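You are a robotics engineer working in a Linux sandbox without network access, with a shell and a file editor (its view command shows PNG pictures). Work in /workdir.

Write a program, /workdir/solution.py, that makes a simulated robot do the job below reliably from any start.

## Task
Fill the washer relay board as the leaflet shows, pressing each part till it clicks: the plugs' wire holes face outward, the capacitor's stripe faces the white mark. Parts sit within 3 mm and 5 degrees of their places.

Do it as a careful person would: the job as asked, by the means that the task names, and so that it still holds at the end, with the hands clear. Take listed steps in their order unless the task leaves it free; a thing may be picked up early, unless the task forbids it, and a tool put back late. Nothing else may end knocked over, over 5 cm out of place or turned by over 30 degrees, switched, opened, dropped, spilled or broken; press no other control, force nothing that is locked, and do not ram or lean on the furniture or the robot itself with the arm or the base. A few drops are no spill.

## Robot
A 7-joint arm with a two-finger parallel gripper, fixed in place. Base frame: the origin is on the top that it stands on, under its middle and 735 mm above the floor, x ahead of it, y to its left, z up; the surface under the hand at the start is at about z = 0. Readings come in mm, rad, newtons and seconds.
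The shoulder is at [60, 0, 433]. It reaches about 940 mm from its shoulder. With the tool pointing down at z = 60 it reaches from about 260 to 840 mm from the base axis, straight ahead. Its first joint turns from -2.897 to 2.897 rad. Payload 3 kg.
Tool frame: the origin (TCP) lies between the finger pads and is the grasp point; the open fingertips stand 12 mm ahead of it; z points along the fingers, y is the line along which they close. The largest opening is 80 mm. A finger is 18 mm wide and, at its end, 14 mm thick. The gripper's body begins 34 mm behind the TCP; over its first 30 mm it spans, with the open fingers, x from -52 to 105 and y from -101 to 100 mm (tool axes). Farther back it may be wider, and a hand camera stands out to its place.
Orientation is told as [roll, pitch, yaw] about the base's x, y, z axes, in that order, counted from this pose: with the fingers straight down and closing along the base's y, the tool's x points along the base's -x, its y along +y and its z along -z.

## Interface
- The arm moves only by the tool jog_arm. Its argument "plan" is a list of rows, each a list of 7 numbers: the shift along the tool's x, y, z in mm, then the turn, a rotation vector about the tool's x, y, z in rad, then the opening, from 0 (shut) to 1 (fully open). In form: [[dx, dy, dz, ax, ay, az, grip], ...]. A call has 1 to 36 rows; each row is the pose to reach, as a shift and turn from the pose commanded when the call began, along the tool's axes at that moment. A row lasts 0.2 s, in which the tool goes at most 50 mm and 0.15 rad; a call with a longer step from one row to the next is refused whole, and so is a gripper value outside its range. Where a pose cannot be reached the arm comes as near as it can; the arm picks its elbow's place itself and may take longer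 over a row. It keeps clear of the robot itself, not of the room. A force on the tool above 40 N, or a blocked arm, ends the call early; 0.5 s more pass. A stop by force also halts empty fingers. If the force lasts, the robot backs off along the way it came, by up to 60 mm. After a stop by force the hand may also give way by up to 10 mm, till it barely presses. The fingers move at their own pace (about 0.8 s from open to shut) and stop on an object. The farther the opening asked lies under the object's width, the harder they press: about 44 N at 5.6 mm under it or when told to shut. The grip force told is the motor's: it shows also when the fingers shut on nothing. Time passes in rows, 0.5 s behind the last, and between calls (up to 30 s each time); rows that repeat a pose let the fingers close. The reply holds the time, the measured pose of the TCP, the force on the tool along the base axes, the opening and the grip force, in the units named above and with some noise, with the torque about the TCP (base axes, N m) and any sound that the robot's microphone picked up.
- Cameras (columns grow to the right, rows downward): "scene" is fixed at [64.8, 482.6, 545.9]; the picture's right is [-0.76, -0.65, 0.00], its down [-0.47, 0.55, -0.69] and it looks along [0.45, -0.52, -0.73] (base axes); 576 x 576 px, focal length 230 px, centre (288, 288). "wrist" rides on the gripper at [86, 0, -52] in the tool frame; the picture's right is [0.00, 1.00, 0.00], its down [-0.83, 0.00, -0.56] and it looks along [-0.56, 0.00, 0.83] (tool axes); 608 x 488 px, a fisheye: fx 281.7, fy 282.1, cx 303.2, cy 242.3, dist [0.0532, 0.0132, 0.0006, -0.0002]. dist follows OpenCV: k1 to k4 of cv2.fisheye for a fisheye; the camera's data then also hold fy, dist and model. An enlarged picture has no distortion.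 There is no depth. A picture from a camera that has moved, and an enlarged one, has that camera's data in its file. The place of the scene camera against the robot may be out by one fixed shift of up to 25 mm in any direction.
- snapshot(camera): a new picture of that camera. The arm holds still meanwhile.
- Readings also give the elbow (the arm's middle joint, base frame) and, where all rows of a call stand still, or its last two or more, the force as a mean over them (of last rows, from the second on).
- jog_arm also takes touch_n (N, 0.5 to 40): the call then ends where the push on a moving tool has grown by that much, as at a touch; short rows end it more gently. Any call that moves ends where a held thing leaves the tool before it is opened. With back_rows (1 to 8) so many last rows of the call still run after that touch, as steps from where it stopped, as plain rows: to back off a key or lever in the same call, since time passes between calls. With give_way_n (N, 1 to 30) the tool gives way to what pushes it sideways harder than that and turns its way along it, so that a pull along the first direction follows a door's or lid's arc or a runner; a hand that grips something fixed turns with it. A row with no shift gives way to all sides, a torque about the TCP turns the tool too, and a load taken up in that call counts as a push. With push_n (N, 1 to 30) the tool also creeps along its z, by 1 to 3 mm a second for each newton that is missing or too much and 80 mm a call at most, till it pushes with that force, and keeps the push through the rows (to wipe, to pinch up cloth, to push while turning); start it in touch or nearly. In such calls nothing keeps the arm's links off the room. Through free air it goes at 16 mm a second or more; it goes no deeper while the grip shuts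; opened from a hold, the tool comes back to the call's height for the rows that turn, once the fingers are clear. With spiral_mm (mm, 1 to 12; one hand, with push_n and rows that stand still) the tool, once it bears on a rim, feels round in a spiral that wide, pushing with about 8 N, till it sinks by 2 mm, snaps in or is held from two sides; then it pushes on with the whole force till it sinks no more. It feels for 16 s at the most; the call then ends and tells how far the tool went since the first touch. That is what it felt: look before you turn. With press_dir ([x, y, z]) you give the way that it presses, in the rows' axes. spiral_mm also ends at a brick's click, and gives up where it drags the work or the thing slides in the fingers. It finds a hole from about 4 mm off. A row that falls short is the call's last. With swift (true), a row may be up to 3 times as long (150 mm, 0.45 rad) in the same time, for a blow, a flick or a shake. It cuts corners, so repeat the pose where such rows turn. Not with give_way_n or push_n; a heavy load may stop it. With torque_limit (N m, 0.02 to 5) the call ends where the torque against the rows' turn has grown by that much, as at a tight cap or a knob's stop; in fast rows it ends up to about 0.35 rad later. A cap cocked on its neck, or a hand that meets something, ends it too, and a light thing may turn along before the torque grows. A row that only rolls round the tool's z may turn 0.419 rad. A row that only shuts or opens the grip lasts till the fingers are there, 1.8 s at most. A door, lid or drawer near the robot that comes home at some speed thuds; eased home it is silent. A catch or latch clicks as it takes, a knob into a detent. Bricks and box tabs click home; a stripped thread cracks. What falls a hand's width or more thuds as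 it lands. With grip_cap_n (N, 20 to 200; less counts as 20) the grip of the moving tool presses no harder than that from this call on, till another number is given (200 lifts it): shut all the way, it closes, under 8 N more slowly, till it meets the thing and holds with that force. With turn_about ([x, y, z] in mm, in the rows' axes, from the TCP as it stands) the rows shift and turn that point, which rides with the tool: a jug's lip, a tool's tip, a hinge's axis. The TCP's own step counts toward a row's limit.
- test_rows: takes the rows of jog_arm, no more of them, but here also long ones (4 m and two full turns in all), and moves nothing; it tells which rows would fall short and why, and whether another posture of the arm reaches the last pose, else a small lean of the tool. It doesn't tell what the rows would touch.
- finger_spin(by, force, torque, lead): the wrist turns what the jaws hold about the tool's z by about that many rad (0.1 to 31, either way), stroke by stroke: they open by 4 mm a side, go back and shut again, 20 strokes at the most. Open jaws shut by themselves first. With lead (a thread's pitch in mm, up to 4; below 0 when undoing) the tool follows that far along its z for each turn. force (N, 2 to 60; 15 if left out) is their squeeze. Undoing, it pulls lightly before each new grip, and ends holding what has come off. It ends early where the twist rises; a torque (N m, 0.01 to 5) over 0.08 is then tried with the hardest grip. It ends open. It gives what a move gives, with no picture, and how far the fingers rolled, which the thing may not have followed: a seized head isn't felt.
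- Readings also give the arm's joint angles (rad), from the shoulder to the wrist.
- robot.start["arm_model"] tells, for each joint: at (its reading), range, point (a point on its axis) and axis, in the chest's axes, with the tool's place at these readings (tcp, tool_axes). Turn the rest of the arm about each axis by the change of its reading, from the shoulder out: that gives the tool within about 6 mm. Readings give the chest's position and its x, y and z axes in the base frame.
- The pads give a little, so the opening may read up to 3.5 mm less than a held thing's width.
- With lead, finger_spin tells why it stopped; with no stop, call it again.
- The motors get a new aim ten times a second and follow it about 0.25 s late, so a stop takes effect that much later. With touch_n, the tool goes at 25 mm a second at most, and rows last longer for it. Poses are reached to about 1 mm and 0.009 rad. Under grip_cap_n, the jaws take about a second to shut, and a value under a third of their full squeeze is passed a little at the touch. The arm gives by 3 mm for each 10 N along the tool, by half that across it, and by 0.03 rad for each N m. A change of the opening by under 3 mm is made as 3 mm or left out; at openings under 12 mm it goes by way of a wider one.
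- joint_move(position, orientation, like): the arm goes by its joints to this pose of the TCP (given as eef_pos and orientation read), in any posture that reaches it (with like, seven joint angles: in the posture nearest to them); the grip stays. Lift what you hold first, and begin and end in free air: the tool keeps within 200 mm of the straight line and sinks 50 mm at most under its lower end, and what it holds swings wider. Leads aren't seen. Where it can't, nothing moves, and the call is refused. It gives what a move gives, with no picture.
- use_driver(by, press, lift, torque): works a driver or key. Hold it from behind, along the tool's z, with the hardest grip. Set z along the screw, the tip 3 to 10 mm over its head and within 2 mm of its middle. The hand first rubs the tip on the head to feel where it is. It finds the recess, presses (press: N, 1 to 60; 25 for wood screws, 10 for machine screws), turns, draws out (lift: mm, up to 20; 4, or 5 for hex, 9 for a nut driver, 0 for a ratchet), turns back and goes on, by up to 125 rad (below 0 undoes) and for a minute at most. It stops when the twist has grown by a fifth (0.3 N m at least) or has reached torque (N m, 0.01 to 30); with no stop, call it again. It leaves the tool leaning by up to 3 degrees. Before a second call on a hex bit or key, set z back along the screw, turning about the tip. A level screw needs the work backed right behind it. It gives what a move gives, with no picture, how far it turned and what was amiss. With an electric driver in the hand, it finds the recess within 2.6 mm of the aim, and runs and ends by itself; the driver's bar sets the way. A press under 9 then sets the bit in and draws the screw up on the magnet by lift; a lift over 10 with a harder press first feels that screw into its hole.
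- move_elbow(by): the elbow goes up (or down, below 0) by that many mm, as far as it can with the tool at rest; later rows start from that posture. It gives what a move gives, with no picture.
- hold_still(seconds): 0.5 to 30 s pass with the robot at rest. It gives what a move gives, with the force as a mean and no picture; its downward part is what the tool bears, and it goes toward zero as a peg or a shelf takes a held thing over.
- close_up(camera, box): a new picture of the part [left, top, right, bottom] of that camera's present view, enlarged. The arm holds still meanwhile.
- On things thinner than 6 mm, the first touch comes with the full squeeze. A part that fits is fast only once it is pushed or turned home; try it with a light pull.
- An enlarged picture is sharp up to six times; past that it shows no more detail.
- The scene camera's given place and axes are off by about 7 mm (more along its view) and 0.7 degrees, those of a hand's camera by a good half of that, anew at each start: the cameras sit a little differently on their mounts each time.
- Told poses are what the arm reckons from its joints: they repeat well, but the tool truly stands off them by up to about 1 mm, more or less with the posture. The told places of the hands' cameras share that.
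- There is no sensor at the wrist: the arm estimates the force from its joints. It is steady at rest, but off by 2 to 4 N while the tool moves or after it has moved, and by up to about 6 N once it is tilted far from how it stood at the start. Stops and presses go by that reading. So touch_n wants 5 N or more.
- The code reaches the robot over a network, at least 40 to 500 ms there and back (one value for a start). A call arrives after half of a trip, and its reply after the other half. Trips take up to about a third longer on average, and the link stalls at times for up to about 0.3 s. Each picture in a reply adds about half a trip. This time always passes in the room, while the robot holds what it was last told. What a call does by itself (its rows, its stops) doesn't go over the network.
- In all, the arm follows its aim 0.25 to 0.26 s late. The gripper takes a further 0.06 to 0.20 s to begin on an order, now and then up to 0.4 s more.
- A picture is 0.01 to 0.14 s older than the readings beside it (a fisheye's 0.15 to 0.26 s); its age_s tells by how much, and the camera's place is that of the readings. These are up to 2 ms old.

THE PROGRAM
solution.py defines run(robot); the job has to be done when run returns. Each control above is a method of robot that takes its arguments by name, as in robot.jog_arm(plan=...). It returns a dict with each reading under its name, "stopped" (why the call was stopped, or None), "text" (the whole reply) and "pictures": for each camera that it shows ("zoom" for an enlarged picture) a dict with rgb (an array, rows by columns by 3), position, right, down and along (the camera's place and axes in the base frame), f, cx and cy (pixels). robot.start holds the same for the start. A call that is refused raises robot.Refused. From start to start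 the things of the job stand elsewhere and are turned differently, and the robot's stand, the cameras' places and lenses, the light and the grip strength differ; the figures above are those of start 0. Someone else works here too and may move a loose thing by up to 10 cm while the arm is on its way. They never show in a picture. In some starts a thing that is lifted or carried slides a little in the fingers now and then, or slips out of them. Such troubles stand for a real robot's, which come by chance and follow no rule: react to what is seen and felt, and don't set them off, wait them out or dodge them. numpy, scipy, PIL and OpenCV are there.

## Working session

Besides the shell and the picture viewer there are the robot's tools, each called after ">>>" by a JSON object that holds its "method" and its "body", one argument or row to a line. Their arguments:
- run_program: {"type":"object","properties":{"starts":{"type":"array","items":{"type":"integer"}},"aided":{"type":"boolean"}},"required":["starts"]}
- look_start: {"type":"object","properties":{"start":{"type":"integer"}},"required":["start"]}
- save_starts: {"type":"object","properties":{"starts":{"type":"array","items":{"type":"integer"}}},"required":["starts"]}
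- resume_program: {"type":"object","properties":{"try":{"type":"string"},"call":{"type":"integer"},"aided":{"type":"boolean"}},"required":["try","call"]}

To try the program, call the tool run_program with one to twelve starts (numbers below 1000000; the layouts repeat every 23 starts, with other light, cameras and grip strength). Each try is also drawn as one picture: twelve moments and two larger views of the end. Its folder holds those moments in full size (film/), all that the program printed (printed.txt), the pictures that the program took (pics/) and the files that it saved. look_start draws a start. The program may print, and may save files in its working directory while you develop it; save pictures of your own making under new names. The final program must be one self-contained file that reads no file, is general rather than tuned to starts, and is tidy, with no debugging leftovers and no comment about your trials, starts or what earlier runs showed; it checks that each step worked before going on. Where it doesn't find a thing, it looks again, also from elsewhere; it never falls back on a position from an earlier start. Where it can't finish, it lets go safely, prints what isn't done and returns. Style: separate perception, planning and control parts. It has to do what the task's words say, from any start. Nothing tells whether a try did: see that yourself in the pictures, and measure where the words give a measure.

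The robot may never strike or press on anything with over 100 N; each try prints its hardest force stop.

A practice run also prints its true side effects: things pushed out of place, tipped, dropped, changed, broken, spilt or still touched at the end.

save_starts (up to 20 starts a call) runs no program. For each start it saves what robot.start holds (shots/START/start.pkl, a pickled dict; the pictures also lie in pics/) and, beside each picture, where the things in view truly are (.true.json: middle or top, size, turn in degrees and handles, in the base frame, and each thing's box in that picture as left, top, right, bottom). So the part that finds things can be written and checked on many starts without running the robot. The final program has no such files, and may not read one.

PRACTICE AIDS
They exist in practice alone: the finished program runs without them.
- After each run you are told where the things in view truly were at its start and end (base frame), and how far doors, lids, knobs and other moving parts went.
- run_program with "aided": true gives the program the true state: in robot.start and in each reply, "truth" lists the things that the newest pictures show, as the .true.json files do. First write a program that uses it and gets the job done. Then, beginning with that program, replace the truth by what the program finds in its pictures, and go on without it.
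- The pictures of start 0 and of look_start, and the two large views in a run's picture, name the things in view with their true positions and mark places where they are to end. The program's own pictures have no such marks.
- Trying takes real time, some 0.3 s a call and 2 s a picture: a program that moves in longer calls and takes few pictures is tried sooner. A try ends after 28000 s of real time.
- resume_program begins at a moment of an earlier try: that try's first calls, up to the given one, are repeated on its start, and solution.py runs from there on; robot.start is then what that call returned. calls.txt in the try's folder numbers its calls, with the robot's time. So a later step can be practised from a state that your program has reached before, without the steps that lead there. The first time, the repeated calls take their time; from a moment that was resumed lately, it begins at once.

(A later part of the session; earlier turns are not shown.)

```bash
cd /workdir && cat src/a_geometry.py src/b_robot.py src/c_job.py
```

```text
"""Fills the washer relay board: finds the parts, stands them up and presses them into their sockets.

Lengths are in mm, angles in rad, forces in N. A pose is a 4 x 4 matrix in the base frame.
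"""
import functools
import heapq
import itertools
from dataclasses import dataclass, field

import cv2
import numpy as np
from scipy import ndimage, optimize
from scipy.spatial.transform import Rotation

# ======================================================================================
# Geometry
# ======================================================================================

X, Y, Z = np.eye(3)
DEG = np.pi / 180
TOOL_DOWN = np.diag([-1.0, 1.0, -1.0])


def pose(rotation=None, position=(0, 0, 0)):
    matrix = np.eye(4)
    if rotation is not None:
        matrix[:3, :3] = rotation
    matrix[:3, 3] = position
    return matrix


def turn(vector):
    """The rotation matrix of a rotation vector."""
    return cv2.Rodrigues(np.asarray(vector, float))[0]


def turn_vector(rotation):
    return Rotation.from_matrix(rotation).as_rotvec()


def flat_pose(x, y, yaw, z=0.0):
    return pose(turn(Z * yaw), (x, y, z))


def yaw_of(matrix):
    return np.arctan2(matrix[1, 0], matrix[0, 0])


def inverse(matrix):
    return pose(matrix[:3, :3].T, -matrix[:3, :3].T @ matrix[:3, 3])


def apply(matrix, points):
    return np.asarray(points, float) @ matrix[:3, :3].T + matrix[:3, 3]


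def shifted(matrix, shift):
    return pose(matrix[:3, :3], matrix[:3, 3] + shift)


def between(start, end, share):
    """The pose that lies this share of the way from start to end."""
    rotation = start[:3, :3] @ turn(turn_vector(start[:3, :3].T @ end[:3, :3]) * share)
    return pose(rotation, start[:3, 3] + (end[:3, 3] - start[:3, 3]) * share)


def gap(first, second):
    """Distance and angle between two poses."""
    cosine = (np.trace(first[:3, :3].T @ second[:3, :3]) - 1) / 2
    return np.linalg.norm(first[:3, 3] - second[:3, 3]), np.arccos(np.clip(cosine, -1, 1))


def unit(vector):
    vector = np.asarray(vector, float)
    return vector / np.maximum(np.linalg.norm(vector, axis=-1, keepdims=True), 1e-9)


def wrap(angle, period=2 * np.pi):
    return (angle + period / 2) % period - period / 2


def grid(*axes):
    return np.stack(np.meshgrid(*axes, indexing="ij"), -1).reshape(-1, len(axes))


def spaced(low, high, step):
    return np.linspace(low, high, max(2, int(np.ceil((high - low) / step)) + 1))


@dataclass
class Box:
    frame: np.ndarray
    half: np.ndarray

    @staticmethod
    def spanning(low, high):
        low, high = np.array(low, float), np.array(high, float)
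        return Box(pose(None, (low + high) / 2), np.abs(high - low) / 2)

    def placed(self, matrix):
        return Box(matrix @ self.frame, self.half)

    def grown(self, margin):
        return Box(self.frame, self.half + margin)

    def corners(self):
        return apply(self.frame, grid(*[(-1, 1)] * 3) * self.half)

    def skin(self, step):
        """Points that cover the surface."""
        points = grid(*[spaced(-h, h, step) for h in self.half])
        return apply(self.frame, points[(np.abs(points) > self.half - 1e-6).any(1)])

    def distance(self, points):
        """Signed distance of points, below zero inside."""
        beyond = np.abs((points - self.frame[:3, 3]) @ self.frame[:3, :3]) - self.half
        return np.linalg.norm(np.maximum(beyond, 0), axis=-1) + np.minimum(beyond.max(-1), 0)

    def hides(self, points, eye):
        """Whether the box stands between the eye and each point."""
        start = (eye - self.frame[:3, 3]) @ self.frame[:3, :3]
        rays = (points - eye) @ self.frame[:3, :3] + 1e-9
        near, far = (-self.half - start) / rays, (self.half - start) / rays
        enter, leave = np.minimum(near, far).max(-1), np.maximum(near, far).min(-1)
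        return (enter < leave) & (enter < 1) & (leave > 0)


# ======================================================================================
# The robot's own shape and kinematics
# ======================================================================================

SHOULDER = np.array([60.0, 0.0, 433.0])
LINKS = [(0, 0, 0), (0, 0, -90), (0, 316, 90), (82.5, 0, 90), (-82.5, 384, -90), (0, 0, 90), (88, 0, 90)]
JOINT_SIGN = np.array([1, 1, 1, -1, 1, -1, 1])
JOINT_ZERO = np.array([0, 0, 0, 0, 0, np.pi, np.pi / 4])
JOINT_LOW = np.array([-2.862, -1.728, -2.862, 0.105, -2.862, -0.576, -3.648])
JOINT_HIGH = np.array([2.862, 1.728, 2.862, 3.037, 2.862, 3.124, 2.077])
FLANGE_TO_TOOL = flat_pose(0, 0, 3 * np.pi / 4, 207)

FULL_OPENING = 80.0
FINGERTIP = 12.0
FINGER_THICKNESS = 15.0
STAND = Box.spanning((-190, -127, 70), (151, 211, 100))
PEDESTAL = Box.spanning((-125, -125, 0), (125, 125, 72))
COLUMN = Box.spanning((-95, -85, 100), (132, 85, 240))
POLE = Box.spanning((-185, 135, 100), (-115, 205, 1500))
BASE_BOXES = [STAND, PEDESTAL, COLUMN, POLE]

HAND_BODY = [
    Box.spanning((-20, -102, -50), (20, 102, -34)),
    Box.spanning((-26, -104, -75), (26, 104, -50)),
    Box.spanning((-32, -104, -104), (32, 104, -75)),
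    Box.spanning((-52, -16, -80), (-28, 16, -44)),
    Box(pose(turn(Y * -0.597), (92, 0, -65)), np.array([11.5, 14, 11.5])),
    Box(pose(turn(Y * -0.42), (56, 0, -83)), np.array([32, 6, 5])),
    Box.spanning((-44, -44, -160), (44, 44, -104)),
    Box.spanning((-32, -94, -150), (32, 104, -104)),
]

# Balls that cover the arm: the link that carries each, its place on that link, its radius.
ARM_BALLS = [
    (2, (0, 0, -130), 66), (2, (0, 0, -60), 66), (2, (40, 20, -10), 66), (3, (0, 0, 45), 62), (3, (0, 0, -45), 62),
    (4, (0, 0, -290), 66), (4, (0, 10, -220), 64), (4, (0, 55, -140), 48), (4, (0, 75, -70), 45),
    (4, (0, 60, 0), 62), (5, (0, 0, 0), 56), (5, (88, 25, 0), 54), (5, (88, -25, 0), 50),
]


def finger_boxes(opening):
    """The two fingers, each as pad, slanted shank and root, in the tool frame."""
    boxes = []
    for side in (-1, 1):
        inner = side * opening / 2
        boxes += [
            Box.spanning((-9, inner, -5.5), (9, inner + side * FINGER_THICKNESS, FINGERTIP)),
            Box(pose(turn(X * side * 0.6), (0, inner + side * 16.5, -14)), np.array([10, 4, 11])),
            Box.spanning((-10.5, inner + side * 10, -34), (10.5, inner + side * 26, -21)),
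        ]
    return boxes


def link_step(index, angle):
    """The pose of a link on the one before it, for an array of angles of its joint."""
    reach, rise, twist = LINKS[index]
    ca, sa, c, s = np.cos(twist * DEG), np.sin(twist * DEG), np.cos(angle), np.sin(angle)
    one, zero = np.ones_like(c), np.zeros_like(c)
    rows = [[c, -s, zero, reach * one], [s * ca, c * ca, -sa * one, -rise * sa * one],
            [s * sa, c * sa, ca * one, rise * ca * one], [zero, zero, zero, one]]
    return np.moveaxis(np.array(rows), (0, 1), (-2, -1))


def link_poses(joints):
    """The poses of the seven links and of the tool, for one set of joint readings or many."""
    angles = np.asarray(joints) * JOINT_SIGN + JOINT_ZERO
    frames, frame = [], pose(None, SHOULDER)
    for index in range(7):
        frame = frame @ link_step(index, angles[..., index])
        frames.append(frame)
    return frames + [frame @ FLANGE_TO_TOOL]


def arm_balls(joints):
    frames = link_poses(joints)
    centres = [frames[link][..., :3, :3] @ np.array(place, float) + frames[link][..., :3, 3]
               for link, place, _ in ARM_BALLS]
    return np.stack(centres, -2), np.array([radius for _, _, radius in ARM_BALLS], float)


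def postures(tool):
    """Sets of joint readings that reach a tool pose, sampled over the last joint."""
    last = np.arange(JOINT_LOW[6] + 0.02, JOINT_HIGH[6], 0.05) + JOINT_ZERO[6]
    wrist = tool @ inverse(FLANGE_TO_TOOL) @ np.linalg.inv(link_step(6, last))
    span = wrist[:, :3, 3] - SHOULDER
    upper, fore, offset = LINKS[2][1], LINKS[4][1], LINKS[3][0]
    a, b = upper * fore - offset ** 2, -offset * (upper + fore)
    cosine = ((span ** 2).sum(1) - upper ** 2 - fore ** 2 - 2 * offset ** 2) / (2 * np.hypot(a, b))
    elbow = np.arctan2(b, a) - np.arccos(np.clip(cosine, -1, 1))
    across = offset * (np.cos(elbow) - 1) + upper * np.sin(elbow)
    along = fore - offset * np.sin(elbow) + upper * np.cos(elbow)
    seen = np.einsum("nji,nj->ni", wrist[:, :3, :3], span)
    sine = seen[:, 2] / np.where(np.abs(across) < 1e-6, 1e-6, across)
    possible = (np.abs(cosine) < 1) & (np.abs(sine) < 1)
    found = []
    for roll in (np.arcsin(np.clip(sine, -1, 1)), np.pi - np.arcsin(np.clip(sine, -1, 1))):
        bend = np.arctan2(along, across * np.cos(roll)) - np.arctan2(seen[:, 1], seen[:, 0])
        forearm = link_step(3, elbow) @ link_step(4, roll) @ link_step(5, bend)
        ball = wrist[:, :3, :3] @ forearm[:, :3, :3].transpose(0, 2, 1)
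        for sign in (1, -1):
            angles = np.stack([np.arctan2(sign * ball[:, 1, 2], sign * ball[:, 0, 2]),
                               sign * np.arccos(np.clip(ball[:, 2, 2], -1, 1)),
                               np.arctan2(sign * ball[:, 2, 1], -sign * ball[:, 2, 0]), elbow, roll, bend, last], 1)
            middle = (JOINT_LOW + JOINT_HIGH) / 2
            found.append((middle + wrap((angles - JOINT_ZERO) * JOINT_SIGN - middle))[possible])
    found = np.concatenate(found)
    return found[((found > JOINT_LOW) & (found < JOINT_HIGH)).all(1)]



# ======================================================================================
# The job: the parts, the board and the leaflet's steps
# ======================================================================================

@dataclass(frozen=True)
class Kind:
    """A kind of part. Its x is its long side, its z points up when it is fitted, its front looks along -y.

    A mark is the axis and side of a face, a rectangle on that face (middle and size along the other two axes),
    and how much lighter (above 0) or darker than the face it looks.
    """
    name: str
    size: tuple
    colour: str
    marks: tuple = ()
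    round: bool = False
    keyed: bool = False
    pins: float = 0.0

    @property
    def half(self):
        return np.array(self.size) / 2

    @property
    def box(self):
        """The room that the part takes, pins included, about the middle of its body."""
        return Box.spanning(-self.half - Z * self.pins, self.half)


TRANSFORMER = Kind("transformer", (32, 27, 24), "orange", pins=2)
CAPACITOR = Kind("capacitor", (18, 18, 30), "blue", round=True, keyed=True)
HEAT_SINK = Kind("heat sink", (28, 16, 26), "metal")
HEATER_RELAY = Kind("heater relay", (28, 13, 20), "yellow", pins=2)
CUBE_RELAY = Kind("cube relay", (19, 15, 19), "black", pins=2)
BUZZER = Kind("buzzer", (16, 16, 16), "black", round=True)
FUSE = Kind("fuse carrier", (25, 11, 16), "green", pins=2)
RED_PLUG = Kind("red plug", (13, 13, 19), "red", keyed=True)
WHITE_PLUG = Kind("white plug", (18, 13, 19), "white", keyed=True)
BLUE_PLUG = Kind("blue plug", (23, 13, 19), "blue", keyed=True)


@dataclass(frozen=True)
class Socket:
    """A socket of the board. The board's x runs along its rows, its y away from the edge with the plugs."""
    name: str
    kind: Kind
    x: float
    y: float
    step: int

    @property
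    def seat(self):
        """The pose of the fitted part on the board: wire holes and stripe look along -y."""
        return pose(None, (self.x, self.y, SOCKET_FLOOR + self.kind.pins + self.kind.half[2]))


SOCKETS = [
    Socket("C1", CAPACITOR, -20, 38, 2), Socket("T1", TRANSFORMER, -68, 36, 2),
    Socket("K4", HEATER_RELAY, 73, 38, 3), Socket("HS", HEAT_SINK, 24, 38, 3),
    Socket("K1", CUBE_RELAY, -66, -2, 4), Socket("K2", CUBE_RELAY, -21, -2, 4), Socket("K3", CUBE_RELAY, 24, -2, 4),
    Socket("F1", FUSE, -70, -42, 5), Socket("BZ", BUZZER, 72, -2, 5),
    Socket("J3", BLUE_PLUG, 69, -42, 6), Socket("J2", WHITE_PLUG, 20, -42, 6), Socket("J1", RED_PLUG, -24, -42, 6),
]
KINDS = list(dict.fromkeys(socket.kind for socket in SOCKETS))

# Heights over the bench, and the fixture in the board's axes.
BOARD_TOP, SOCKET_FLOOR, SOCKET_TOP = 20.4, 22.0, 27.0
SOCKET_WALL, SOCKET_PLAY = 2.9, 0.6
PLATE = Box.spanning((-335, -80, 0), (335, 80, 9))
PLATE_TOP = 9.0
FRAME = Box.spanning((-108.5, -68.5, 0), (108.5, 68.5, 26))
FRAME_TOP, RIM_WIDTH = 26.0, 8.0
```

```bash
cd /workdir && cat src/d_views.py src/e_board.py
```

```text
# ======================================================================================
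# Perception: pictures, and fitting wire models to them
# ======================================================================================

CAMERA_MOUNT = pose(turn(Y * -0.5974) @ turn(Z * np.pi / 2), (86.4, 0, -51.8))
# For each colour its hue and that hue's half width in degrees, and its least saturation.
HUES = {"orange": (22, 8, 0.36), "yellow": (49, 7, 0.4), "green": (137, 25, 0.17), "red": (-3, 13, 0.3),
        "blue": (226, 13, 0.3)}


def nudge(change):
    """The pose of a small shift and turn, given as six numbers."""
    return pose(turn(change[3:6]), change[:3])


class Lens:
    """What all pictures of the hand's camera share: the error of its mount and its colour cast."""

    def __init__(self):
        self.error = np.zeros(6)
        self.balance = np.ones(3, np.float32)


class View:
    """One picture of the hand's camera, with the hand as it stood."""

    def __init__(self, picture, lens, tool, opening):
        self.rgb, self.lens, self.tool, self.opening = np.asarray(picture["rgb"]), lens, tool, opening
        axes = np.column_stack([picture[name] for name in ("right", "down", "along")])
        self.told = pose(Rotation.from_matrix(axes).as_matrix(), picture["position"])
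        self.focal = np.array([picture["f"], picture.get("fy", picture["f"])], float)
        self.centre = np.array([picture["cx"], picture["cy"]], float)
        self.bend = picture.get("dist") if "fish" in str(picture.get("model")) else None
        self.layers = {}

    @property
    def camera(self):
        return self.told @ nudge(self.lens.error)

    @property
    def eye(self):
        return self.camera[:3, 3]

    def pixels(self, points, camera=None):
        seen = apply(inverse(self.camera if camera is None else camera), points)
        if self.bend is None:
            return seen[..., :2] / np.maximum(seen[..., 2:], 1e-3) * self.focal + self.centre
        angle = np.arctan2(np.linalg.norm(seen[..., :2], axis=-1, keepdims=True), seen[..., 2:])
        radius = angle * (1 + sum(k * angle ** (2 * n + 2) for n, k in enumerate(self.bend)))
        return unit(seen[..., :2]) * radius * self.focal + self.centre

    def scale(self, point):
        """Pixels to a millimetre at a point."""
        offset = point - self.told[:3, 3]
        return self.focal[0] / (max(offset @ self.told[:3, 2], 20) if self.bend is None else np.linalg.norm(offset))

    def covers(self, pixels, border=2):
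        inside = ((pixels > border) & (pixels < np.array(self.rgb.shape[1::-1]) - 1 - border)).all(-1)
        return inside if self.bend is None else inside & (np.linalg.norm(pixels - self.centre, axis=-1) < 322)

    def shows(self, points, screens=()):
        """Whether points lie in the picture with neither the hand, the robot nor a screen before them."""
        shown, eye = self.covers(self.pixels(points)), self.eye
        hand = [box.grown(2.5).placed(self.tool) for box in finger_boxes(self.opening) + HAND_BODY[:1]]
        for box in [*hand, *BASE_BOXES, *screens]:
            shown &= ~box.hides(points, eye)
        return shown

    def layer(self, name):
        """The picture as "tones", whose contrast counts alike in light and shade, as "hues", in which shadows
        and creases have no edges, or as its likeness to a named colour."""
        if name not in self.layers:
            if name == "tones":
                layer = cv2.GaussianBlur(np.log(self.rgb.astype(np.float32) + 24), (0, 0), 0.8)
            elif name == "hues":
                layer = cv2.GaussianBlur(tints(self.rgb), (0, 0), 1.2)
            else:
                layer = likeness(cv2.GaussianBlur(self.rgb * self.lens.balance, (0, 0), 1.0), name)[..., None]
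            self.layers[name] = layer
        return self.layers[name]

    def colours(self, points):
        """The colours seen at points, freed from the camera's cast."""
        return sample(self.rgb, self.pixels(points)).astype(np.float32) * self.lens.balance


def tints(colours):
    """Red and blue against green, on a logarithmic scale: a colour without its brightness."""
    tones = np.log(np.asarray(colours, np.float32) + 8)
    return tones[..., ::2] - tones[..., 1:2]


def ramp(values, zero, one):
    return np.clip((values - zero) / (one - zero), 0, 1)


def likeness(image, colour):
    """How much each pixel of a balanced picture looks like a colour, from 0 to 1."""
    hue, saturation, value = cv2.split(cv2.cvtColor(image / np.float32(255), cv2.COLOR_RGB2HSV))
    if colour in HUES:
        middle, width, palest = HUES[colour]
        return (ramp(np.abs(wrap(hue - middle, 360)), width + 2, width - 2) * ramp(saturation, palest - 0.05, palest + 0.05)
                * ramp(value, 0.04, 0.08))
    light = value / np.percentile(value[::4, ::4], 75)
    warmth = (image[..., 0] - image[..., 2]) / (255 * value + 8)
    if colour == "black":
        return np.maximum(ramp(light, 0.42, 0.25), ramp(np.abs(warmth), 0.12, 0.06) * ramp(light, 0.95, 0.55))
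    if colour == "white":
        return ramp(warmth, -0.02, 0.04) * ramp(saturation, 0.3, 0.2) * ramp(light, 0.3, 0.55)
    return ramp(warmth, 0.3, 0.18) * ramp(saturation, 0.55, 0.4)


def sample(image, pixels):
    flat = np.asarray(pixels, np.float32).reshape(-1, 2)
    padded = np.zeros((-(-len(flat) // 1024) * 1024 or 1024, 2), np.float32)
    padded[:len(flat)] = flat
    values = cv2.remap(image, padded.reshape(-1, 1024, 2), None, cv2.INTER_LINEAR, borderMode=cv2.BORDER_REPLICATE)
    return values.reshape(len(padded), -1)[:len(flat)].reshape(*np.shape(pixels)[:-1], *image.shape[2:])


@dataclass
class Wire:
    """Points on the edges of a body, each with the edge's direction and the normals of its two faces."""
    points: np.ndarray
    tangents: np.ndarray
    normals: np.ndarray
    smooth: np.ndarray

    @staticmethod
    def joined(wires):
        return Wire(*map(np.concatenate, zip(*(vars(wire).values() for wire in wires))))

    @staticmethod
    def line(start, end, normals, step, smooth=False):
        count = max(1, round(np.linalg.norm(end - start) / step))
        points = start + (end - start) * ((np.arange(count) + 0.5) / count)[:, None]
        return Wire(points, np.tile(unit(end - start), (count, 1)), np.tile(normals, (count, 1, 1)),
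                    np.full(count, smooth))

    @staticmethod
    def prism(outline, low, high, step):
        """A convex outline, anticlockwise, drawn up from one height to another."""
        corners = np.column_stack([outline, np.zeros(len(outline))])
        sides = unit(np.cross(np.roll(corners, -1, 0) - corners, Z))
        wires = []
        for start, end, side, before in zip(corners, np.roll(corners, -1, 0), sides, np.roll(sides, 1, 0)):
            wires += [Wire.line(start + Z * high, end + Z * high, (side, Z), step),
                      Wire.line(start + Z * low, end + Z * low, (side, -Z), step),
                      Wire.line(start + Z * low, start + Z * high, (side, before), step, side @ before > 0.9)]
        return Wire.joined(wires)

    @staticmethod
    def drawn(outline, height, step):
        """An outline that lies on a level face."""
        corners = np.column_stack([outline, np.full(len(outline), height)])
        return Wire.joined([Wire.line(a, b, (Z, Z), step) for a, b in zip(corners, np.roll(corners, -1, 0))])

    def only(self, chosen):
        return Wire(*(values[chosen] for values in vars(self).values()))

    def placed(self, matrix):
        return Wire(apply(matrix, self.points), self.tangents @ matrix[:3, :3].T, self.normals @ matrix[:3, :3].T,
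                    self.smooth)

    def facing(self, eye):
        """Which points can be seen from the eye, and which of them lie on the body's outline."""
        front = np.einsum("nki,ni->nk", self.normals, unit(eye - self.points)) > 0
        outline = front[:, 0] != front[:, 1]
        return outline | (front[:, 0] & ~self.smooth), outline


def rectangle(length, width):
    return np.array([(1, 1), (-1, 1), (-1, -1), (1, -1)]) * (length / 2, width / 2)


def circle(diameter, corners=36):
    angles = np.arange(corners) * 2 * np.pi / corners
    return np.column_stack([np.cos(angles), np.sin(angles)]) * diameter / 2


def edge_profiles(view, wire, reach, camera, layer):
    """Pixels and picture normals of a placed wire, and the contrast at steps along each normal."""
    pixels = view.pixels(wire.points, camera)
    along = unit(view.pixels(wire.points + 0.2 * wire.tangents, camera) - pixels)
    across = along[:, ::-1] * (1, -1)
    scale = view.scale(wire.points.mean(0))
    step = max(0.5, 0.12 * scale)
    offsets = np.arange(-int(reach * scale / step) - 3, int(reach * scale / step) + 4) * step
    places = pixels[:, None] + across[:, None] * offsets[:, None]
    along = along[:, None] * max(1, 0.4 * scale)
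    tones = sum(sample(view.layer(layer), places + along * shift) for shift in (-1, 0, 1)) / 3
    return pixels, across, offsets[2:-2], np.linalg.norm(tones[:, 4:] - tones[:, :-4], axis=-1)


def nearest_edges(view, wire, reach, camera, layer):
    """For each point of a placed wire, the pixel of the likeliest edge, the normal there and a weight."""
    pixels, across, offsets, contrast = edge_profiles(view, wire, reach, camera, layer)
    peaks = (contrast[:, 1:-1] >= contrast[:, :-2]) & (contrast[:, 1:-1] > contrast[:, 2:])
    merit = peaks * np.sqrt(contrast[:, 1:-1]) * np.exp(-0.7 * (offsets[1:-1] / offsets[-1]) ** 2)
    best, rows = merit.argmax(1) + 1, np.arange(len(pixels))
    before, peak, after = (contrast[rows, best + k] for k in (-1, 0, 1))
    finer = np.clip((after - before) / (2 * (2 * peak - before - after) + 1e-6), -0.5, 0.5)
    found = pixels + across * (offsets[best] + finer * (offsets[1] - offsets[0]))[:, None]
    return found, across, peaks.any(1) * np.clip((peak - 0.04) / 0.16, 0, 1)


def fit_wire(views, wire_for, arrange, values, leeway, reaches, layer="tones"):
    """Adjusts values till a wire model lies on the edges in the pictures.

    wire_for(view, place) gives the points of the model to use, and arrange(values, index) the poses of the
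    model and of the camera for a view. Values leave zero by about their leeway. Gives the values, and the
    share of the model's points that lie on an edge.
    """
    values, leeway = np.array(values, float), np.array(leeway, float)
    steps = np.diag(np.minimum(leeway, 1) * 1e-3)
    agreement = 0.0
    for reach in reaches:
        slopes, misses, weights = [], [], []
        for index, view in enumerate(views):
            place, camera = arrange(values, index)
            wire = wire_for(view, place)
            if len(wire.points) < 8:
                continue
            found, across, weight = nearest_edges(view, wire.placed(place), reach, camera, layer)
            across = across / view.scale(apply(place, wire.points.mean(0)))

            def miss(trial):
                model, eye = arrange(trial, index)
                return ((found - view.pixels(apply(model, wire.points), eye)) * across).sum(1)

            misses.append(miss(values))
            slopes.append(np.column_stack([(misses[-1] - miss(values + step)) / step.sum() for step in steps]))
            weights.append(weight)
        if not misses:
            break
        slope, left, weight = np.concatenate(slopes), np.concatenate(misses), np.concatenate(weights)
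        change = np.zeros(len(values))
        for spread in (0.6, 0.4, 0.3):
            trust = weight / (1 + ((left - slope @ change) / (spread * reach)) ** 2) ** 2
            change = np.linalg.solve(slope.T @ (slope * trust[:, None]) + np.diag(leeway ** -2),
                                     slope.T @ (trust * left) - values / leeway ** 2)
        values += change
        agreement = np.mean(np.minimum(2 * weight, 1) * np.exp(-((left - slope @ change) / 0.45) ** 2))
    return values, agreement


def visible_wire(wire, screens=(), outline=False):
    """A chooser of those points of a wire, or of its outline, that a view shows."""
    def choose(view, place):
        placed = wire.placed(place)
        return wire.only(placed.facing(view.eye)[outline] & view.shows(placed.points, screens))
    return choose


def shifted_pixels(view, points, shifts):
    """The pixels of points under each of many small shifts."""
    pixels = view.pixels(points)
    slopes = (view.pixels(points + np.eye(3)[:, None]) - pixels).reshape(3, -1)
    return (pixels.ravel() + shifts @ slopes).reshape(len(shifts), -1, 2).astype(np.float32)


def edge_merits(view, wire, shifts, blur, layer):
    """How well a placed wire lies within a blur of the picture's edges under each shift, from 0 to 1."""
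    wire = wire.only(slice(None, None, max(1, len(wire.points) // 200)))
    across = unit(view.pixels(wire.points + 0.2 * wire.tangents) - view.pixels(wire.points))[:, ::-1] * (1, -1)
    side = (across * max(1.0, blur * view.scale(wire.points.mean(0)))).astype(np.float32)
    places = shifted_pixels(view, wire.points, shifts)
    step = sample(view.layer(layer), places + side) - sample(view.layer(layer), places - side)
    return (np.minimum(np.einsum("snc,snc->sn", step, step) / 0.36, 1) ** 0.25).mean(1)


# ======================================================================================
# Perception: the board
# ======================================================================================

def outline_of(kind, margin=0.0):
    length, width = 2 * (kind.half[:2] + margin)
    return circle(length) if kind.round else rectangle(length, width)


def socket_wire(socket):
    tight = 0.3 if socket.kind.round else 0.0
    walls = Wire.prism(outline_of(socket.kind, SOCKET_WALL - tight), BOARD_TOP, SOCKET_TOP, 1.6)
    mouth = Wire.drawn(outline_of(socket.kind, SOCKET_PLAY - tight), SOCKET_TOP, 1.6)
    return Wire.joined([walls, mouth]).placed(flat_pose(socket.x, socket.y, 0))


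BOARD_WIRE = Wire.joined([socket_wire(socket) for socket in SOCKETS]
                         + [Wire.drawn(rectangle(*2 * (FRAME.half[:2] - inset)), FRAME_TOP, 5) for inset in (0, RIM_WIDTH)])
SOCKET_TINTS = {"F1": (-0.7, -0.4), "J1": (1.0, 0.1), "J3": (-0.4, 0.6)}
BOARD_TINT, PLATE_TINT = (0.3, -0.9), (-0.15, 0.15)


def ground_points(frame, half_x, half_y, step, height):
    """A level grid of points round a frame's origin, as rows along y and columns along x."""
    xs, ys = np.meshgrid(np.arange(-half_x, half_x + 1e-6, step), np.arange(-half_y, half_y + 1e-6, step))
    return apply(frame, np.stack([xs, ys, np.full_like(xs, height)], -1))


def board_pattern(points):
    """The tints of the empty board and of its surroundings at points in its axes, and where they are known."""
    x, y = np.abs(points[..., 0]), np.abs(points[..., 1])
    pattern = np.zeros((*x.shape, 2), np.float32)
    pattern[(x > FRAME.half[0]) | (y > FRAME.half[1])] = PLATE_TINT
    pattern[(x < FRAME.half[0] - RIM_WIDTH) & (y < FRAME.half[1] - RIM_WIDTH)] = BOARD_TINT
    for socket in SOCKETS:
        inside = (np.abs(points[..., :2] - (socket.x, socket.y)) < socket.kind.half[:2] + SOCKET_WALL).all(-1)
        pattern[inside] = SOCKET_TINTS.get(socket.name, (0, 0))
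    return pattern, (x < 175) & (y < PLATE.half[1])


def spot_board(view, around, reach, step=4.0):
    """Rough poses of the board near a place, by its colours; the likeliest comes first."""
    ground = ground_points(pose(None, (*around[:2], 0)), reach + 196, reach + 196, step, SOCKET_FLOOR)
    shown = view.shows(ground).astype(np.float32)[..., None]
    seen = np.clip(tints(view.colours(ground)), -1.1, 1.1) * shown

    def sums(image, pattern):
        return cv2.matchTemplate(image.astype(np.float32), pattern.astype(np.float32), cv2.TM_CCORR)

    found = []
    for yaw in np.arange(0, 360, 4) * DEG:
        pattern, known = board_pattern(ground_points(flat_pose(0, 0, -yaw), 196, 196, step, 0))
        pattern = (pattern - pattern[known].mean(0)) * known[..., None]
        count = sums(shown, known) + 1
        means = [sums(seen[..., channel], known) / count for channel in (0, 1)]
        spread = sums((seen ** 2).sum(-1), known) - count * (means[0] ** 2 + means[1] ** 2)
        match = sums(seen, pattern) - sum(means[channel] * sums(shown, pattern[..., channel]) for channel in (0, 1))
        match /= np.sqrt((np.maximum(spread, 0) + 0.02 * known.sum()) * (pattern ** 2).sum())
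        row, column = np.unravel_index(match.argmax(), match.shape)
        found.append((match.max(), flat_pose(*ground[row + len(pattern) // 2, column + len(pattern) // 2, :2], yaw)))
    distinct = []
    for _, place in sorted(found, key=lambda entry: -entry[0]):
        if all(gap(place, other)[0] > 40 or gap(place, other)[1] > 1 for other in distinct):
            distinct.append(place)
    return distinct[:4]


def fit_board(view, guess, screens=(), reach=16.0, swing=4 * DEG):
    """The board's pose as one picture shows it, and the share of its edges that were found."""
    outlines = visible_wire(BOARD_WIRE, screens, outline=True)
    wire = outlines(view, guess)
    if len(wire.points) < 60:
        return guess, 0.0
    turned = [guess @ flat_pose(0, 0, angle) for angle in np.arange(-swing, swing + 1e-6, 2 * DEG)]
    shifts = grid(*[spaced(-reach, reach, 2.0)] * 2, [0])
    merits = np.array([edge_merits(view, wire.placed(place), shifts, 2.0, "hues") for place in turned])
    which_turn, which_shift = np.unravel_index(merits.argmax(), merits.shape)
    start = shifted(turned[which_turn], shifts[which_shift] + Z * SOCKET_TOP)

    def arrange(values, _):
        return start @ nudge(values) @ pose(None, -Z * SOCKET_TOP), view.camera

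    leeway = (5, 5, 5, 0.02, 0.02, 0.03)
    change, _ = fit_wire([view], outlines, arrange, np.zeros(6), leeway, (5, 4, 3, 2), "hues")
    change, agreement = fit_wire([view], visible_wire(BOARD_WIRE, screens), arrange, change, leeway, (1.4, 1, 0.8, 0.8))
    return arrange(change, 0)[0], agreement


def level(view, board):
    """The level pose at the board's true height that looks like a fitted one."""
    middle = apply(board, Z * SOCKET_TOP)
    ray = middle - view.eye
    return flat_pose(*(middle + ray * (SOCKET_TOP - middle[2]) / ray[2])[:2], yaw_of(board))


def calibrate(views, boards):
    """The error of the camera's mount and the board's pose that explain the poses fitted in several pictures."""
    marks = grid((-70, 70), (-42, 38), [SOCKET_TOP])
    seen = [view.pixels(apply(board, marks)) for view, board in zip(views, boards)]
    start = level(views[0], boards[0])

    def misses(values):
        board = start @ nudge(values[6:])
        rows = [(view.pixels(apply(board, marks), view.told @ nudge(values[:6])) - pixels).ravel()
                / view.scale(board[:3, 3]) / 0.5 for view, pixels in zip(views, seen)]
        return np.concatenate([*rows, values / (4, 4, 4, 0.008, 0.008, 0.008, 50, 50, 0.5, 0.002, 0.002, 1)])

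    values = optimize.least_squares(misses, np.zeros(12), x_scale=(1, 1, 1, 0.005, 0.005, 0.005) * 2).x
    board = start @ nudge(values[6:])
    return values[:6], flat_pose(*board[:2, 3], yaw_of(board)), np.abs(misses(values)[:-12]).max() * 0.5


def colour_balance(views, board):
    """Factors for red, green and blue that make the grey sockets' rims grey."""
    rims = apply(board, np.concatenate([
        Wire.drawn(outline_of(socket.kind, 1.8), SOCKET_TOP, 2).points + (socket.x, socket.y, 0)
        for socket in SOCKETS if socket.y > -20]))
    colours = np.concatenate([sample(view.rgb, view.pixels(rims[view.shows(rims)])) for view in views])
    red, blue = np.exp(-np.median(tints(colours[colours.max(1) < 250]), 0))
    return np.array([red, 1, blue], np.float32)
```

```bash
cd /workdir && cat src/f_parts.py src/p_motion.py src/t_arm.py
```

```text
# ======================================================================================
# Perception: the parts
# ======================================================================================

FIN_THICKNESS, FIN_ROOT = 1.4, -5.5
FIN_PLACES = np.linspace(-1, 1, 7) * (HEAT_SINK.half[0] - FIN_THICKNESS / 2)


@functools.lru_cache(maxsize=None)
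def part_wire(kind, step=1.2):
    """The edges of a part about its middle; they are a little rounded."""
    half = kind.half - 0.18
    body = Wire.prism(outline_of(kind, -0.18), -half[2], half[2], step)
    if kind is not HEAT_SINK:
        return body
    wires = [body.only((body.points[:, 2] < half[2] - 0.01) | (np.abs(body.points[:, 0]) > half[0] - 0.01))]
    for x in np.sort(np.add.outer(FIN_PLACES, (-FIN_THICKNESS / 2, FIN_THICKNESS / 2)).ravel())[1:-1]:
        wires.append(Wire.line(np.array([x, -half[1], half[2]]), np.array([x, half[1], half[2]]), (Z, Z), 3 * step))
        wires += [Wire.line(np.array([x, side * half[1], FIN_ROOT]), np.array([x, side * half[1], half[2]]),
                            (Y * side, Y * side), 3 * step) for side in (-1, 1)]
    for side in (-1, 1):
        wires.append(Wire.line(np.array([-half[0], side * half[1], FIN_ROOT]),
                               np.array([half[0], side * half[1], FIN_ROOT]), (Y * side, Y * side), step))
    return Wire.joined(wires)


@functools.lru_cache(maxsize=None)
def part_skin(kind, step=3.0):
    """Points that cover a part's surface, about its middle."""
    points = kind.box.skin(step)
    if kind.round:
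        points[:, :2] = unit(points[:, :2]) * np.abs(points[:, :2]).max(1, keepdims=True)
    return points


def depth_below(kind, rotation):
    """How far a turned part reaches down from its middle."""
    if kind.round:
        return kind.half[2] * abs(rotation[2, 2]) + kind.half[0] * np.hypot(*rotation[2, :2])
    return np.abs(rotation[2]) @ kind.half + kind.pins * max(rotation[2, 2], 0)


def ground_under(point, board):
    """The height of what lies under a point, and how far it is from there to a step in the ground."""
    local = apply(inverse(board), point) * (1, 1, 0)
    plate, frame = (np.abs(local[:2]) - box.half[:2] for box in (PLATE, FRAME))
    if frame.max() < 0:
        return SOCKET_FLOOR, 0.0
    if plate.max() < 0:
        return PLATE_TOP, min(-plate.max(), np.linalg.norm(np.maximum(frame, 0)))
    return 0.0, np.linalg.norm(np.maximum(plate, 0))


def attitudes(kind):
    """The ways in which a part's shape can rest on level ground."""
    lying, on_end = turn(X * np.pi / 2), turn(Y * np.pi / 2)
    yaws = np.arange(0, 360 if kind is HEAT_SINK else 180, 10) * DEG
    if kind.round:
        return [np.eye(3)] + [turn(Z * yaw) @ lying for yaw in yaws]
    faces = [np.eye(3), lying] + [on_end] * (kind.size[0] not in kind.size[1:])
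    return [turn(Z * yaw) @ face for face in faces for yaw in yaws]


def borders(view, kind, place, screens, width=1.3):
    """Points just inside and just outside a placed part's outline."""
    wire = visible_wire(part_wire(kind, 2.4), screens, outline=True)(view, place).placed(place)
    outward = unit(np.cross(wire.tangents, wire.points - view.eye))
    outward *= np.sign(np.einsum("ni,ni->n", outward, wire.points - place[:3, 3]))[:, None]
    return wire.points - width * outward, wire.points + width * outward


def part_merits(view, kind, place, shifts, blur, screens):
    """How well a part explains the picture's edges and colours under each shift."""
    inside, outside = borders(view, kind, place, screens, max(1.0, 1.2 * blur))
    if len(inside) < 8:
        return np.zeros(len(shifts))
    wire = visible_wire(part_wire(kind, 2.4), screens)(view, place).placed(place)
    within, without = (sample(view.layer(kind.colour), shifted_pixels(view, points, shifts))[..., 0].mean(1)
                       for points in (inside, outside))
    colour = 0.5 * within if kind is HEAT_SINK else within - 0.7 * without
    return edge_merits(view, wire, shifts, min(blur, 0.7) if kind is HEAT_SINK else blur, "tones") + 0.6 * colour


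def refine_part(kind, views, start, leeway, screens=(), reaches=(2.2, 1.6, 1.2, 0.9, 0.7)):
    """The pose near a start at which a part's edges lie on those in the pictures, and a score from 0 to 1.

    The leeway is along and about the base's axes. Each picture may be out by a little of its own.
    """
    def arrange(values, index):
        place = pose(turn(values[3:6]) @ start[:3, :3], start[:3, 3] + values[:3])
        return place, views[index].camera @ pose(None, (*values[6 + 2 * index:][:2], 0))

    if kind is HEAT_SINK:
        reaches = np.minimum(reaches, 1.0)
    leeway = [*leeway] + [0.12 if len(views) > 1 else 0.01] * (2 * len(views))
    values, agreement = fit_wire(views, visible_wire(part_wire(kind), screens), arrange, np.zeros(len(leeway)),
                                 leeway, reaches)
    place = arrange(values, 0)[0]
    colours = []
    for index, view in enumerate(views):
        inside, outside = borders(view, kind, place, screens)
        if len(inside) >= 8:
            within, without = (sample(view.layer(kind.colour), view.pixels(points, arrange(values, index)[1])).mean()
                               for points in (inside, outside))
            colours.append(within if kind is HEAT_SINK else within - 0.6 * without)
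    return place, (0.7 * agreement + 0.3 * np.mean(colours) if colours else 0.0)


def locate(kind, views, seed, reach, board, screens=()):
    """The pose of a part's shape within reach of a seed point, and its score."""
    ground, step_distance = ground_under(seed, board)
    uneven = step_distance < np.linalg.norm(kind.half) + reach
    rises = (-9, -6, -3, 0, 3, 6, 9) if uneven and len(views) > 1 else [0]

    def search(rotation, around, span, step):
        place = pose(rotation, (*around[:2], ground_under(around, board)[0] + depth_below(kind, rotation)))
        shifts = grid(*[spaced(-span, span, step)] * 2, rises)
        merits = sum(part_merits(view, kind, place, shifts, 0.6 * step, screens) for view in views)
        return merits.max(), shifted(place, shifts[merits.argmax()])

    def best(trials, count):
        return [place for _, place in sorted(trials, key=lambda trial: -trial[0])[:count]]

    rough = best([search(rotation, seed, reach, 1.5 if kind is HEAT_SINK else 2.2) for rotation in attitudes(kind)], 6)
    flat = best([search(turn(Z * angle) @ place[:3, :3], place[:3, 3], 3, 1.0)
                 for place in rough for angle in (-4 * DEG, 0, 4 * DEG)], 4)
    fits = [refine_part(kind, views, place, (3, 3, 2 if uneven else 0.1 + 0.3 * kind.pins, 0.004, 0.004, 0.2), screens) for place in flat]
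    place, score = max(fits, key=lambda fit: fit[1])
    if ground_under(place[:3, 3], board)[1] < np.linalg.norm(kind.half) + 2:
        leans = [turn(turn(Z * way) @ X * angle) for way in np.arange(8) * 45 * DEG for angle in (15 * DEG, 30 * DEG)]
        leaning = best([search(lean @ start[:3, :3], start[:3, 3], 4.5, 1.5) for start in rough[:4] for lean in leans], 5)
        fits = [refine_part(kind, views, start, (3, 3, 2, 0.2, 0.2, 0.2), screens) for start in leaning + [place]]
        tilted, tilted_score = max(fits, key=lambda fit: fit[1])
        if tilted_score > score + 0.03:
            return tilted, tilted_score
    return place, score

# ======================================================================================
# Planning: clearances, postures and paths
# ======================================================================================

BODY_POINTS = np.concatenate([box.skin(9) for box in HAND_BODY[:6]] + [box.skin(22) for box in HAND_BODY[6:]])
COARSE_BODY_POINTS = np.concatenate([box.skin(24) for box in HAND_BODY])
OWN_BOXES = [STAND.grown(8), PEDESTAL, COLUMN.grown(8), POLE, Box.spanning((-8, -68, 240), (128, 68, 380)),
             Box.spanning((-40, -100, 370), (160, 100, 500))]
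BODY_MARGIN = 3.0
FINGER_MARGIN = 0.8
ARM_MARGIN = 8.0


@functools.lru_cache(maxsize=None)
def finger_points(opening):
    return np.concatenate([box.skin(4) for box in finger_boxes(opening)])


class Space:
    """The things that the robot has to keep clear of, as boxes on the bench top."""

    def __init__(self, boxes):
        self.boxes = list(boxes) + OWN_BOXES
        self.centres = np.array([box.frame[:3, 3] for box in self.boxes])
        self.axes = np.array([box.frame[:3, :3] for box in self.boxes])
        self.halves = np.array([box.half for box in self.boxes])

    def distances(self, point):
        beyond = np.abs(np.einsum("nji,nj->ni", self.axes, point - self.centres)) - self.halves
        return np.linalg.norm(np.maximum(beyond, 0), axis=1)

    def room(self, points, limit=40.0):
        """The least distance of the points from anything, told up to a limit."""
        low, high = points.min(0), points.max(0)
        least = min(limit, low[2])
        reach = self.distances((low + high) / 2) - np.linalg.norm(high - low) / 2
        for index in np.argsort(reach):
            if reach[index] >= least:
                break
            least = min(least, self.boxes[index].distance(points).min())
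        return least

    def hand_room(self, tool, opening, load=None, coarse=False):
        """The room to spare round the hand and what it carries; below zero it is too near something."""
        room = self.room(apply(tool, finger_points(round(opening)))) - FINGER_MARGIN
        if room > 0 and load is not None:
            room = min(room, self.room(apply(tool, load)))
        if room > 0:
            room = min(room, self.room(apply(tool, COARSE_BODY_POINTS if coarse else BODY_POINTS)) - BODY_MARGIN)
        return room

    def arm_room(self, joints):
        """The room to spare round the arm's links, for each of many postures."""
        centres, radii = arm_balls(joints)
        room = (centres[..., 2] - radii).min(-1)
        for box in self.boxes:
            if box.frame[2, 3] + np.abs(box.frame[2, :3]) @ box.half < centres[..., 2].min() - 120:
                continue
            first = 5 if any(box is own for own in OWN_BOXES[4:]) else 0
            room = np.minimum(room, (box.distance(centres) - radii)[..., first:].min(-1))
        return room - ARM_MARGIN

    def good_postures(self, tool):
        """The clear postures for a tool pose and a cost for each; the least awkward comes first."""
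        joints = postures(tool)
        joints = joints[(joints[:, 1] > -0.9) & (np.abs(joints[:, 2]) < 1.7) & (joints[:, 5] < 2.25)]
        joints = joints[(np.minimum(joints - JOINT_LOW, JOINT_HIGH - joints) > 0.06).all(1)]
        if len(joints) == 0:
            return joints, np.zeros(0)
        room = self.arm_room(joints)
        slack = np.minimum(joints - JOINT_LOW, JOINT_HIGH - joints)
        cost = (14 * (np.maximum(0.35 - slack, 0) ** 2).sum(1) + 0.5 * joints[:, 2] ** 2
                + np.maximum(35 - room, 0) / 35 + np.maximum(600 - link_poses(joints)[3][:, 2, 3], 0) / 120
                + 4 * np.maximum(0.7 - joints[:, 3], 0))
        order = [index for index in np.argsort(cost) if room[index] > 0]
        return joints[order], cost[order]

    def stretch_is_clear(self, start, end, opening, load, margin):
        """Whether the straight way between two postures is clear. The margin grows away from both ends."""
        tools = link_poses(np.linspace(start, end, 9))[-1]
        length = sum(distance + 130 * angle for distance, angle in map(gap, tools[:-1], tools[1:]))
        shares = np.linspace(0, 1, int(length / 14) + 3)[1:-1]
        joints = start + (end - start) * shares[:, None]
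        if self.arm_room(joints).min() < -ARM_MARGIN / 2:
            return False
        tools = link_poses(joints)[-1]
        needed = np.minimum(margin, np.minimum(shares, 1 - shares) * length * 0.15)
        order = np.argsort(np.abs(shares - 0.5))
        return all(self.hand_room(tools[i], opening, load, coarse=needed[i] > 9) > needed[i] - 1 for i in order)

    def path(self, start, end, opening, load=None, margin=12.0):
        """Postures that lead from start to end by clear straight stretches, or None."""
        clear = functools.partial(self.stretch_is_clear, opening=opening, load=load, margin=margin)
        if clear(start, end):
            return [end]
        ends = [link_poses(joints)[-1] for joints in (start, end)]
        layers = []
        for joints, tool in zip((start, end), ends):
            outward = unit([*(tool[:2, 3] - SHOULDER[:2]), 0])
            layer = [joints]
            for rise, out in ((45, 0), (20, 50), (100, 20), (100, -60), (60, 100), (190, 0), (190, 80), (280, -40)):
                near = self.nearest_posture(shifted(tool, Z * rise + outward * out), joints)
                if near is not None and np.abs(near - joints).max() < 1.2:
                    layer.append(near)
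            layers.append(layer)
        middle = []
        mean = (start + end) / 2
        tool = link_poses(mean)[-1]
        outward = unit([*(tool[:2, 3] - SHOULDER[:2]), 0])
        for radius, height in itertools.product((270, 340, 420), (110, 190, 300, 400)):
            place = SHOULDER * (1, 1, 0) + outward * radius + Z * height
            near = self.nearest_posture(pose(tool[:3, :3], place), mean)
            if near is not None:
                middle.append(near)
        nodes = layers[0] + layers[1] + middle
        nodes = [joints for index, joints in enumerate(nodes) if index in (0, len(layers[0]))
                 or self.hand_room(link_poses(joints)[-1], opening, load) > margin]
        return shortest_way(nodes, next(i for i, joints in enumerate(nodes) if joints is end), clear)

    def nearest_posture(self, tool, like):
        joints, cost = self.good_postures(tool)
        if len(joints) == 0:
            return None
        return joints[np.argmin(np.linalg.norm(joints - like, axis=1) + 0.15 * cost)]


def shortest_way(nodes, goal, clear):
    """The cheapest chain of clear stretches from the first node to the goal; low ways cost less."""
    places = link_poses(np.array(nodes))[-1][:, :3, 3]
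    queue, reached = [(0.0, 0, [])], set()
    while queue:
        cost, index, way = heapq.heappop(queue)
        if index in reached or (way and not clear(nodes[way[-1]], nodes[index])):
            continue
        reached.add(index)
        if index == goal:
            return [nodes[step] for step in way[1:] + [index]]
        for other in set(range(len(nodes))) - reached:
            step = np.linalg.norm(nodes[other] - nodes[index]) + 0.15 + places[other, 2] / 400
            heapq.heappush(queue, (cost + step, other, way + [index]))
    return None



# ======================================================================================
# Control: the arm, the fingers and the camera
# ======================================================================================

class Blocked(Exception):
    """A motion could not be planned or did not go as planned."""


class Arm:
    """The robot's controls, with the pose that is commanded and the one that is measured."""

    def __init__(self, robot):
        self.robot, self.lens = robot, Lens()
        self.read(robot.start)
        self.aim, self.grip_aim = self.tool, self.opening
        self.fisheye = robot.start["pictures"]["wrist"]
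        self.at_rest = True

    def read(self, reply):
        self.reply = reply
        self.tool = pose(Rotation.from_euler("xyz", reply["orientation"]).as_matrix() @ TOOL_DOWN, reply["eef_pos"])
        self.joints = np.array(reply["joint angles"], float)
        self.opening = float(reply["gripper_width"])
        self.force = np.array(reply.get("mean force", reply["force"]), float)
        self.stopped = reply["stopped"] if "stopped" in reply else None
        self.heard = str(reply.get("heard") or "")
        return reply

    def rows(self, tools, **options):
        """Goes through tool poses, one to a row. Tells whether it came to the last of them."""
        changes = [inverse(self.aim) @ tool for tool in tools]
        plan = [[*map(float, change[:3, 3]), *map(float, turn_vector(change[:3, :3])), self.grip_aim / FULL_OPENING]
                for change in changes]
        self.read(self.robot.jog_arm(plan=plan, **options))
        self.aim = self.tool if self.stopped or "push_n" in options else tools[-1]
        self.at_rest = False
        return not self.stopped

    def line(self, target, step=25.0, rest=0, **options):
        """Goes straight to a pose, by at most a step to a row. Tells whether it came there."""
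        distance, angle = gap(self.aim, target)
        count = int(np.ceil(max(distance / step, angle / min(0.13, step / 100), 1)))
        tools = [between(self.aim, target, (index + 1) / count) for index in range(count)] + [target] * rest
        return all(self.rows(tools[first:first + 36], **options) for first in range(0, len(tools), 36))

    def grip(self, opening):
        self.grip_aim = float(np.clip(opening, 0, FULL_OPENING))
        self.rows([self.aim])

    def follow(self, way):
        """Goes by the joints through a list of postures."""
        for posture in way:
            start = self.joints
            count = max(1, int(np.ceil(np.abs(posture - start).max() / 1.1)))
            for joints in np.linspace(start, posture, count + 1)[1:]:
                tool = link_poses(joints)[-1]
                angles = Rotation.from_matrix(tool[:3, :3] @ TOOL_DOWN).as_euler("xyz")
                try:
                    self.read(self.robot.joint_move(position=tool[:3, 3].tolist(), orientation=angles.tolist(),
                                                    like=joints.tolist()))
                except self.robot.Refused as refusal:
                    raise Blocked(f"the arm refused a move ({refusal})")
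                self.aim, self.at_rest = self.tool if self.stopped else tool, False
                if self.stopped:
                    raise Blocked(f"the arm was stopped ({self.stopped})")

    def settle(self):
        if not self.at_rest:
            self.read(self.robot.hold_still(seconds=0.5))
            self.at_rest = True

    def snapshot(self):
        self.settle()
        picture = self.robot.snapshot(camera="wrist")["pictures"]["wrist"]
        return View(picture, self.lens, self.tool, self.opening)

    def close_up(self, point, radius):
        """An enlarged picture of what lies within a radius of a point."""
        self.settle()
        wide, camera = View(self.fisheye, self.lens, self.tool, self.opening), self.tool @ CAMERA_MOUNT
        size = np.array(wide.rgb.shape[1::-1])
        half = np.clip(wide.focal[0] * np.arctan2(radius, np.linalg.norm(point - camera[:3, 3])), 50, 190)
        middle = np.clip(wide.pixels(point, camera @ nudge(self.lens.error)), half, size - half)
        box = [int(value) for value in (*(middle - half), *(middle + half))]
        picture = self.robot.close_up(camera="wrist", box=box)["pictures"]["zoom"]
        return View(picture, self.lens, self.tool, self.opening)
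```

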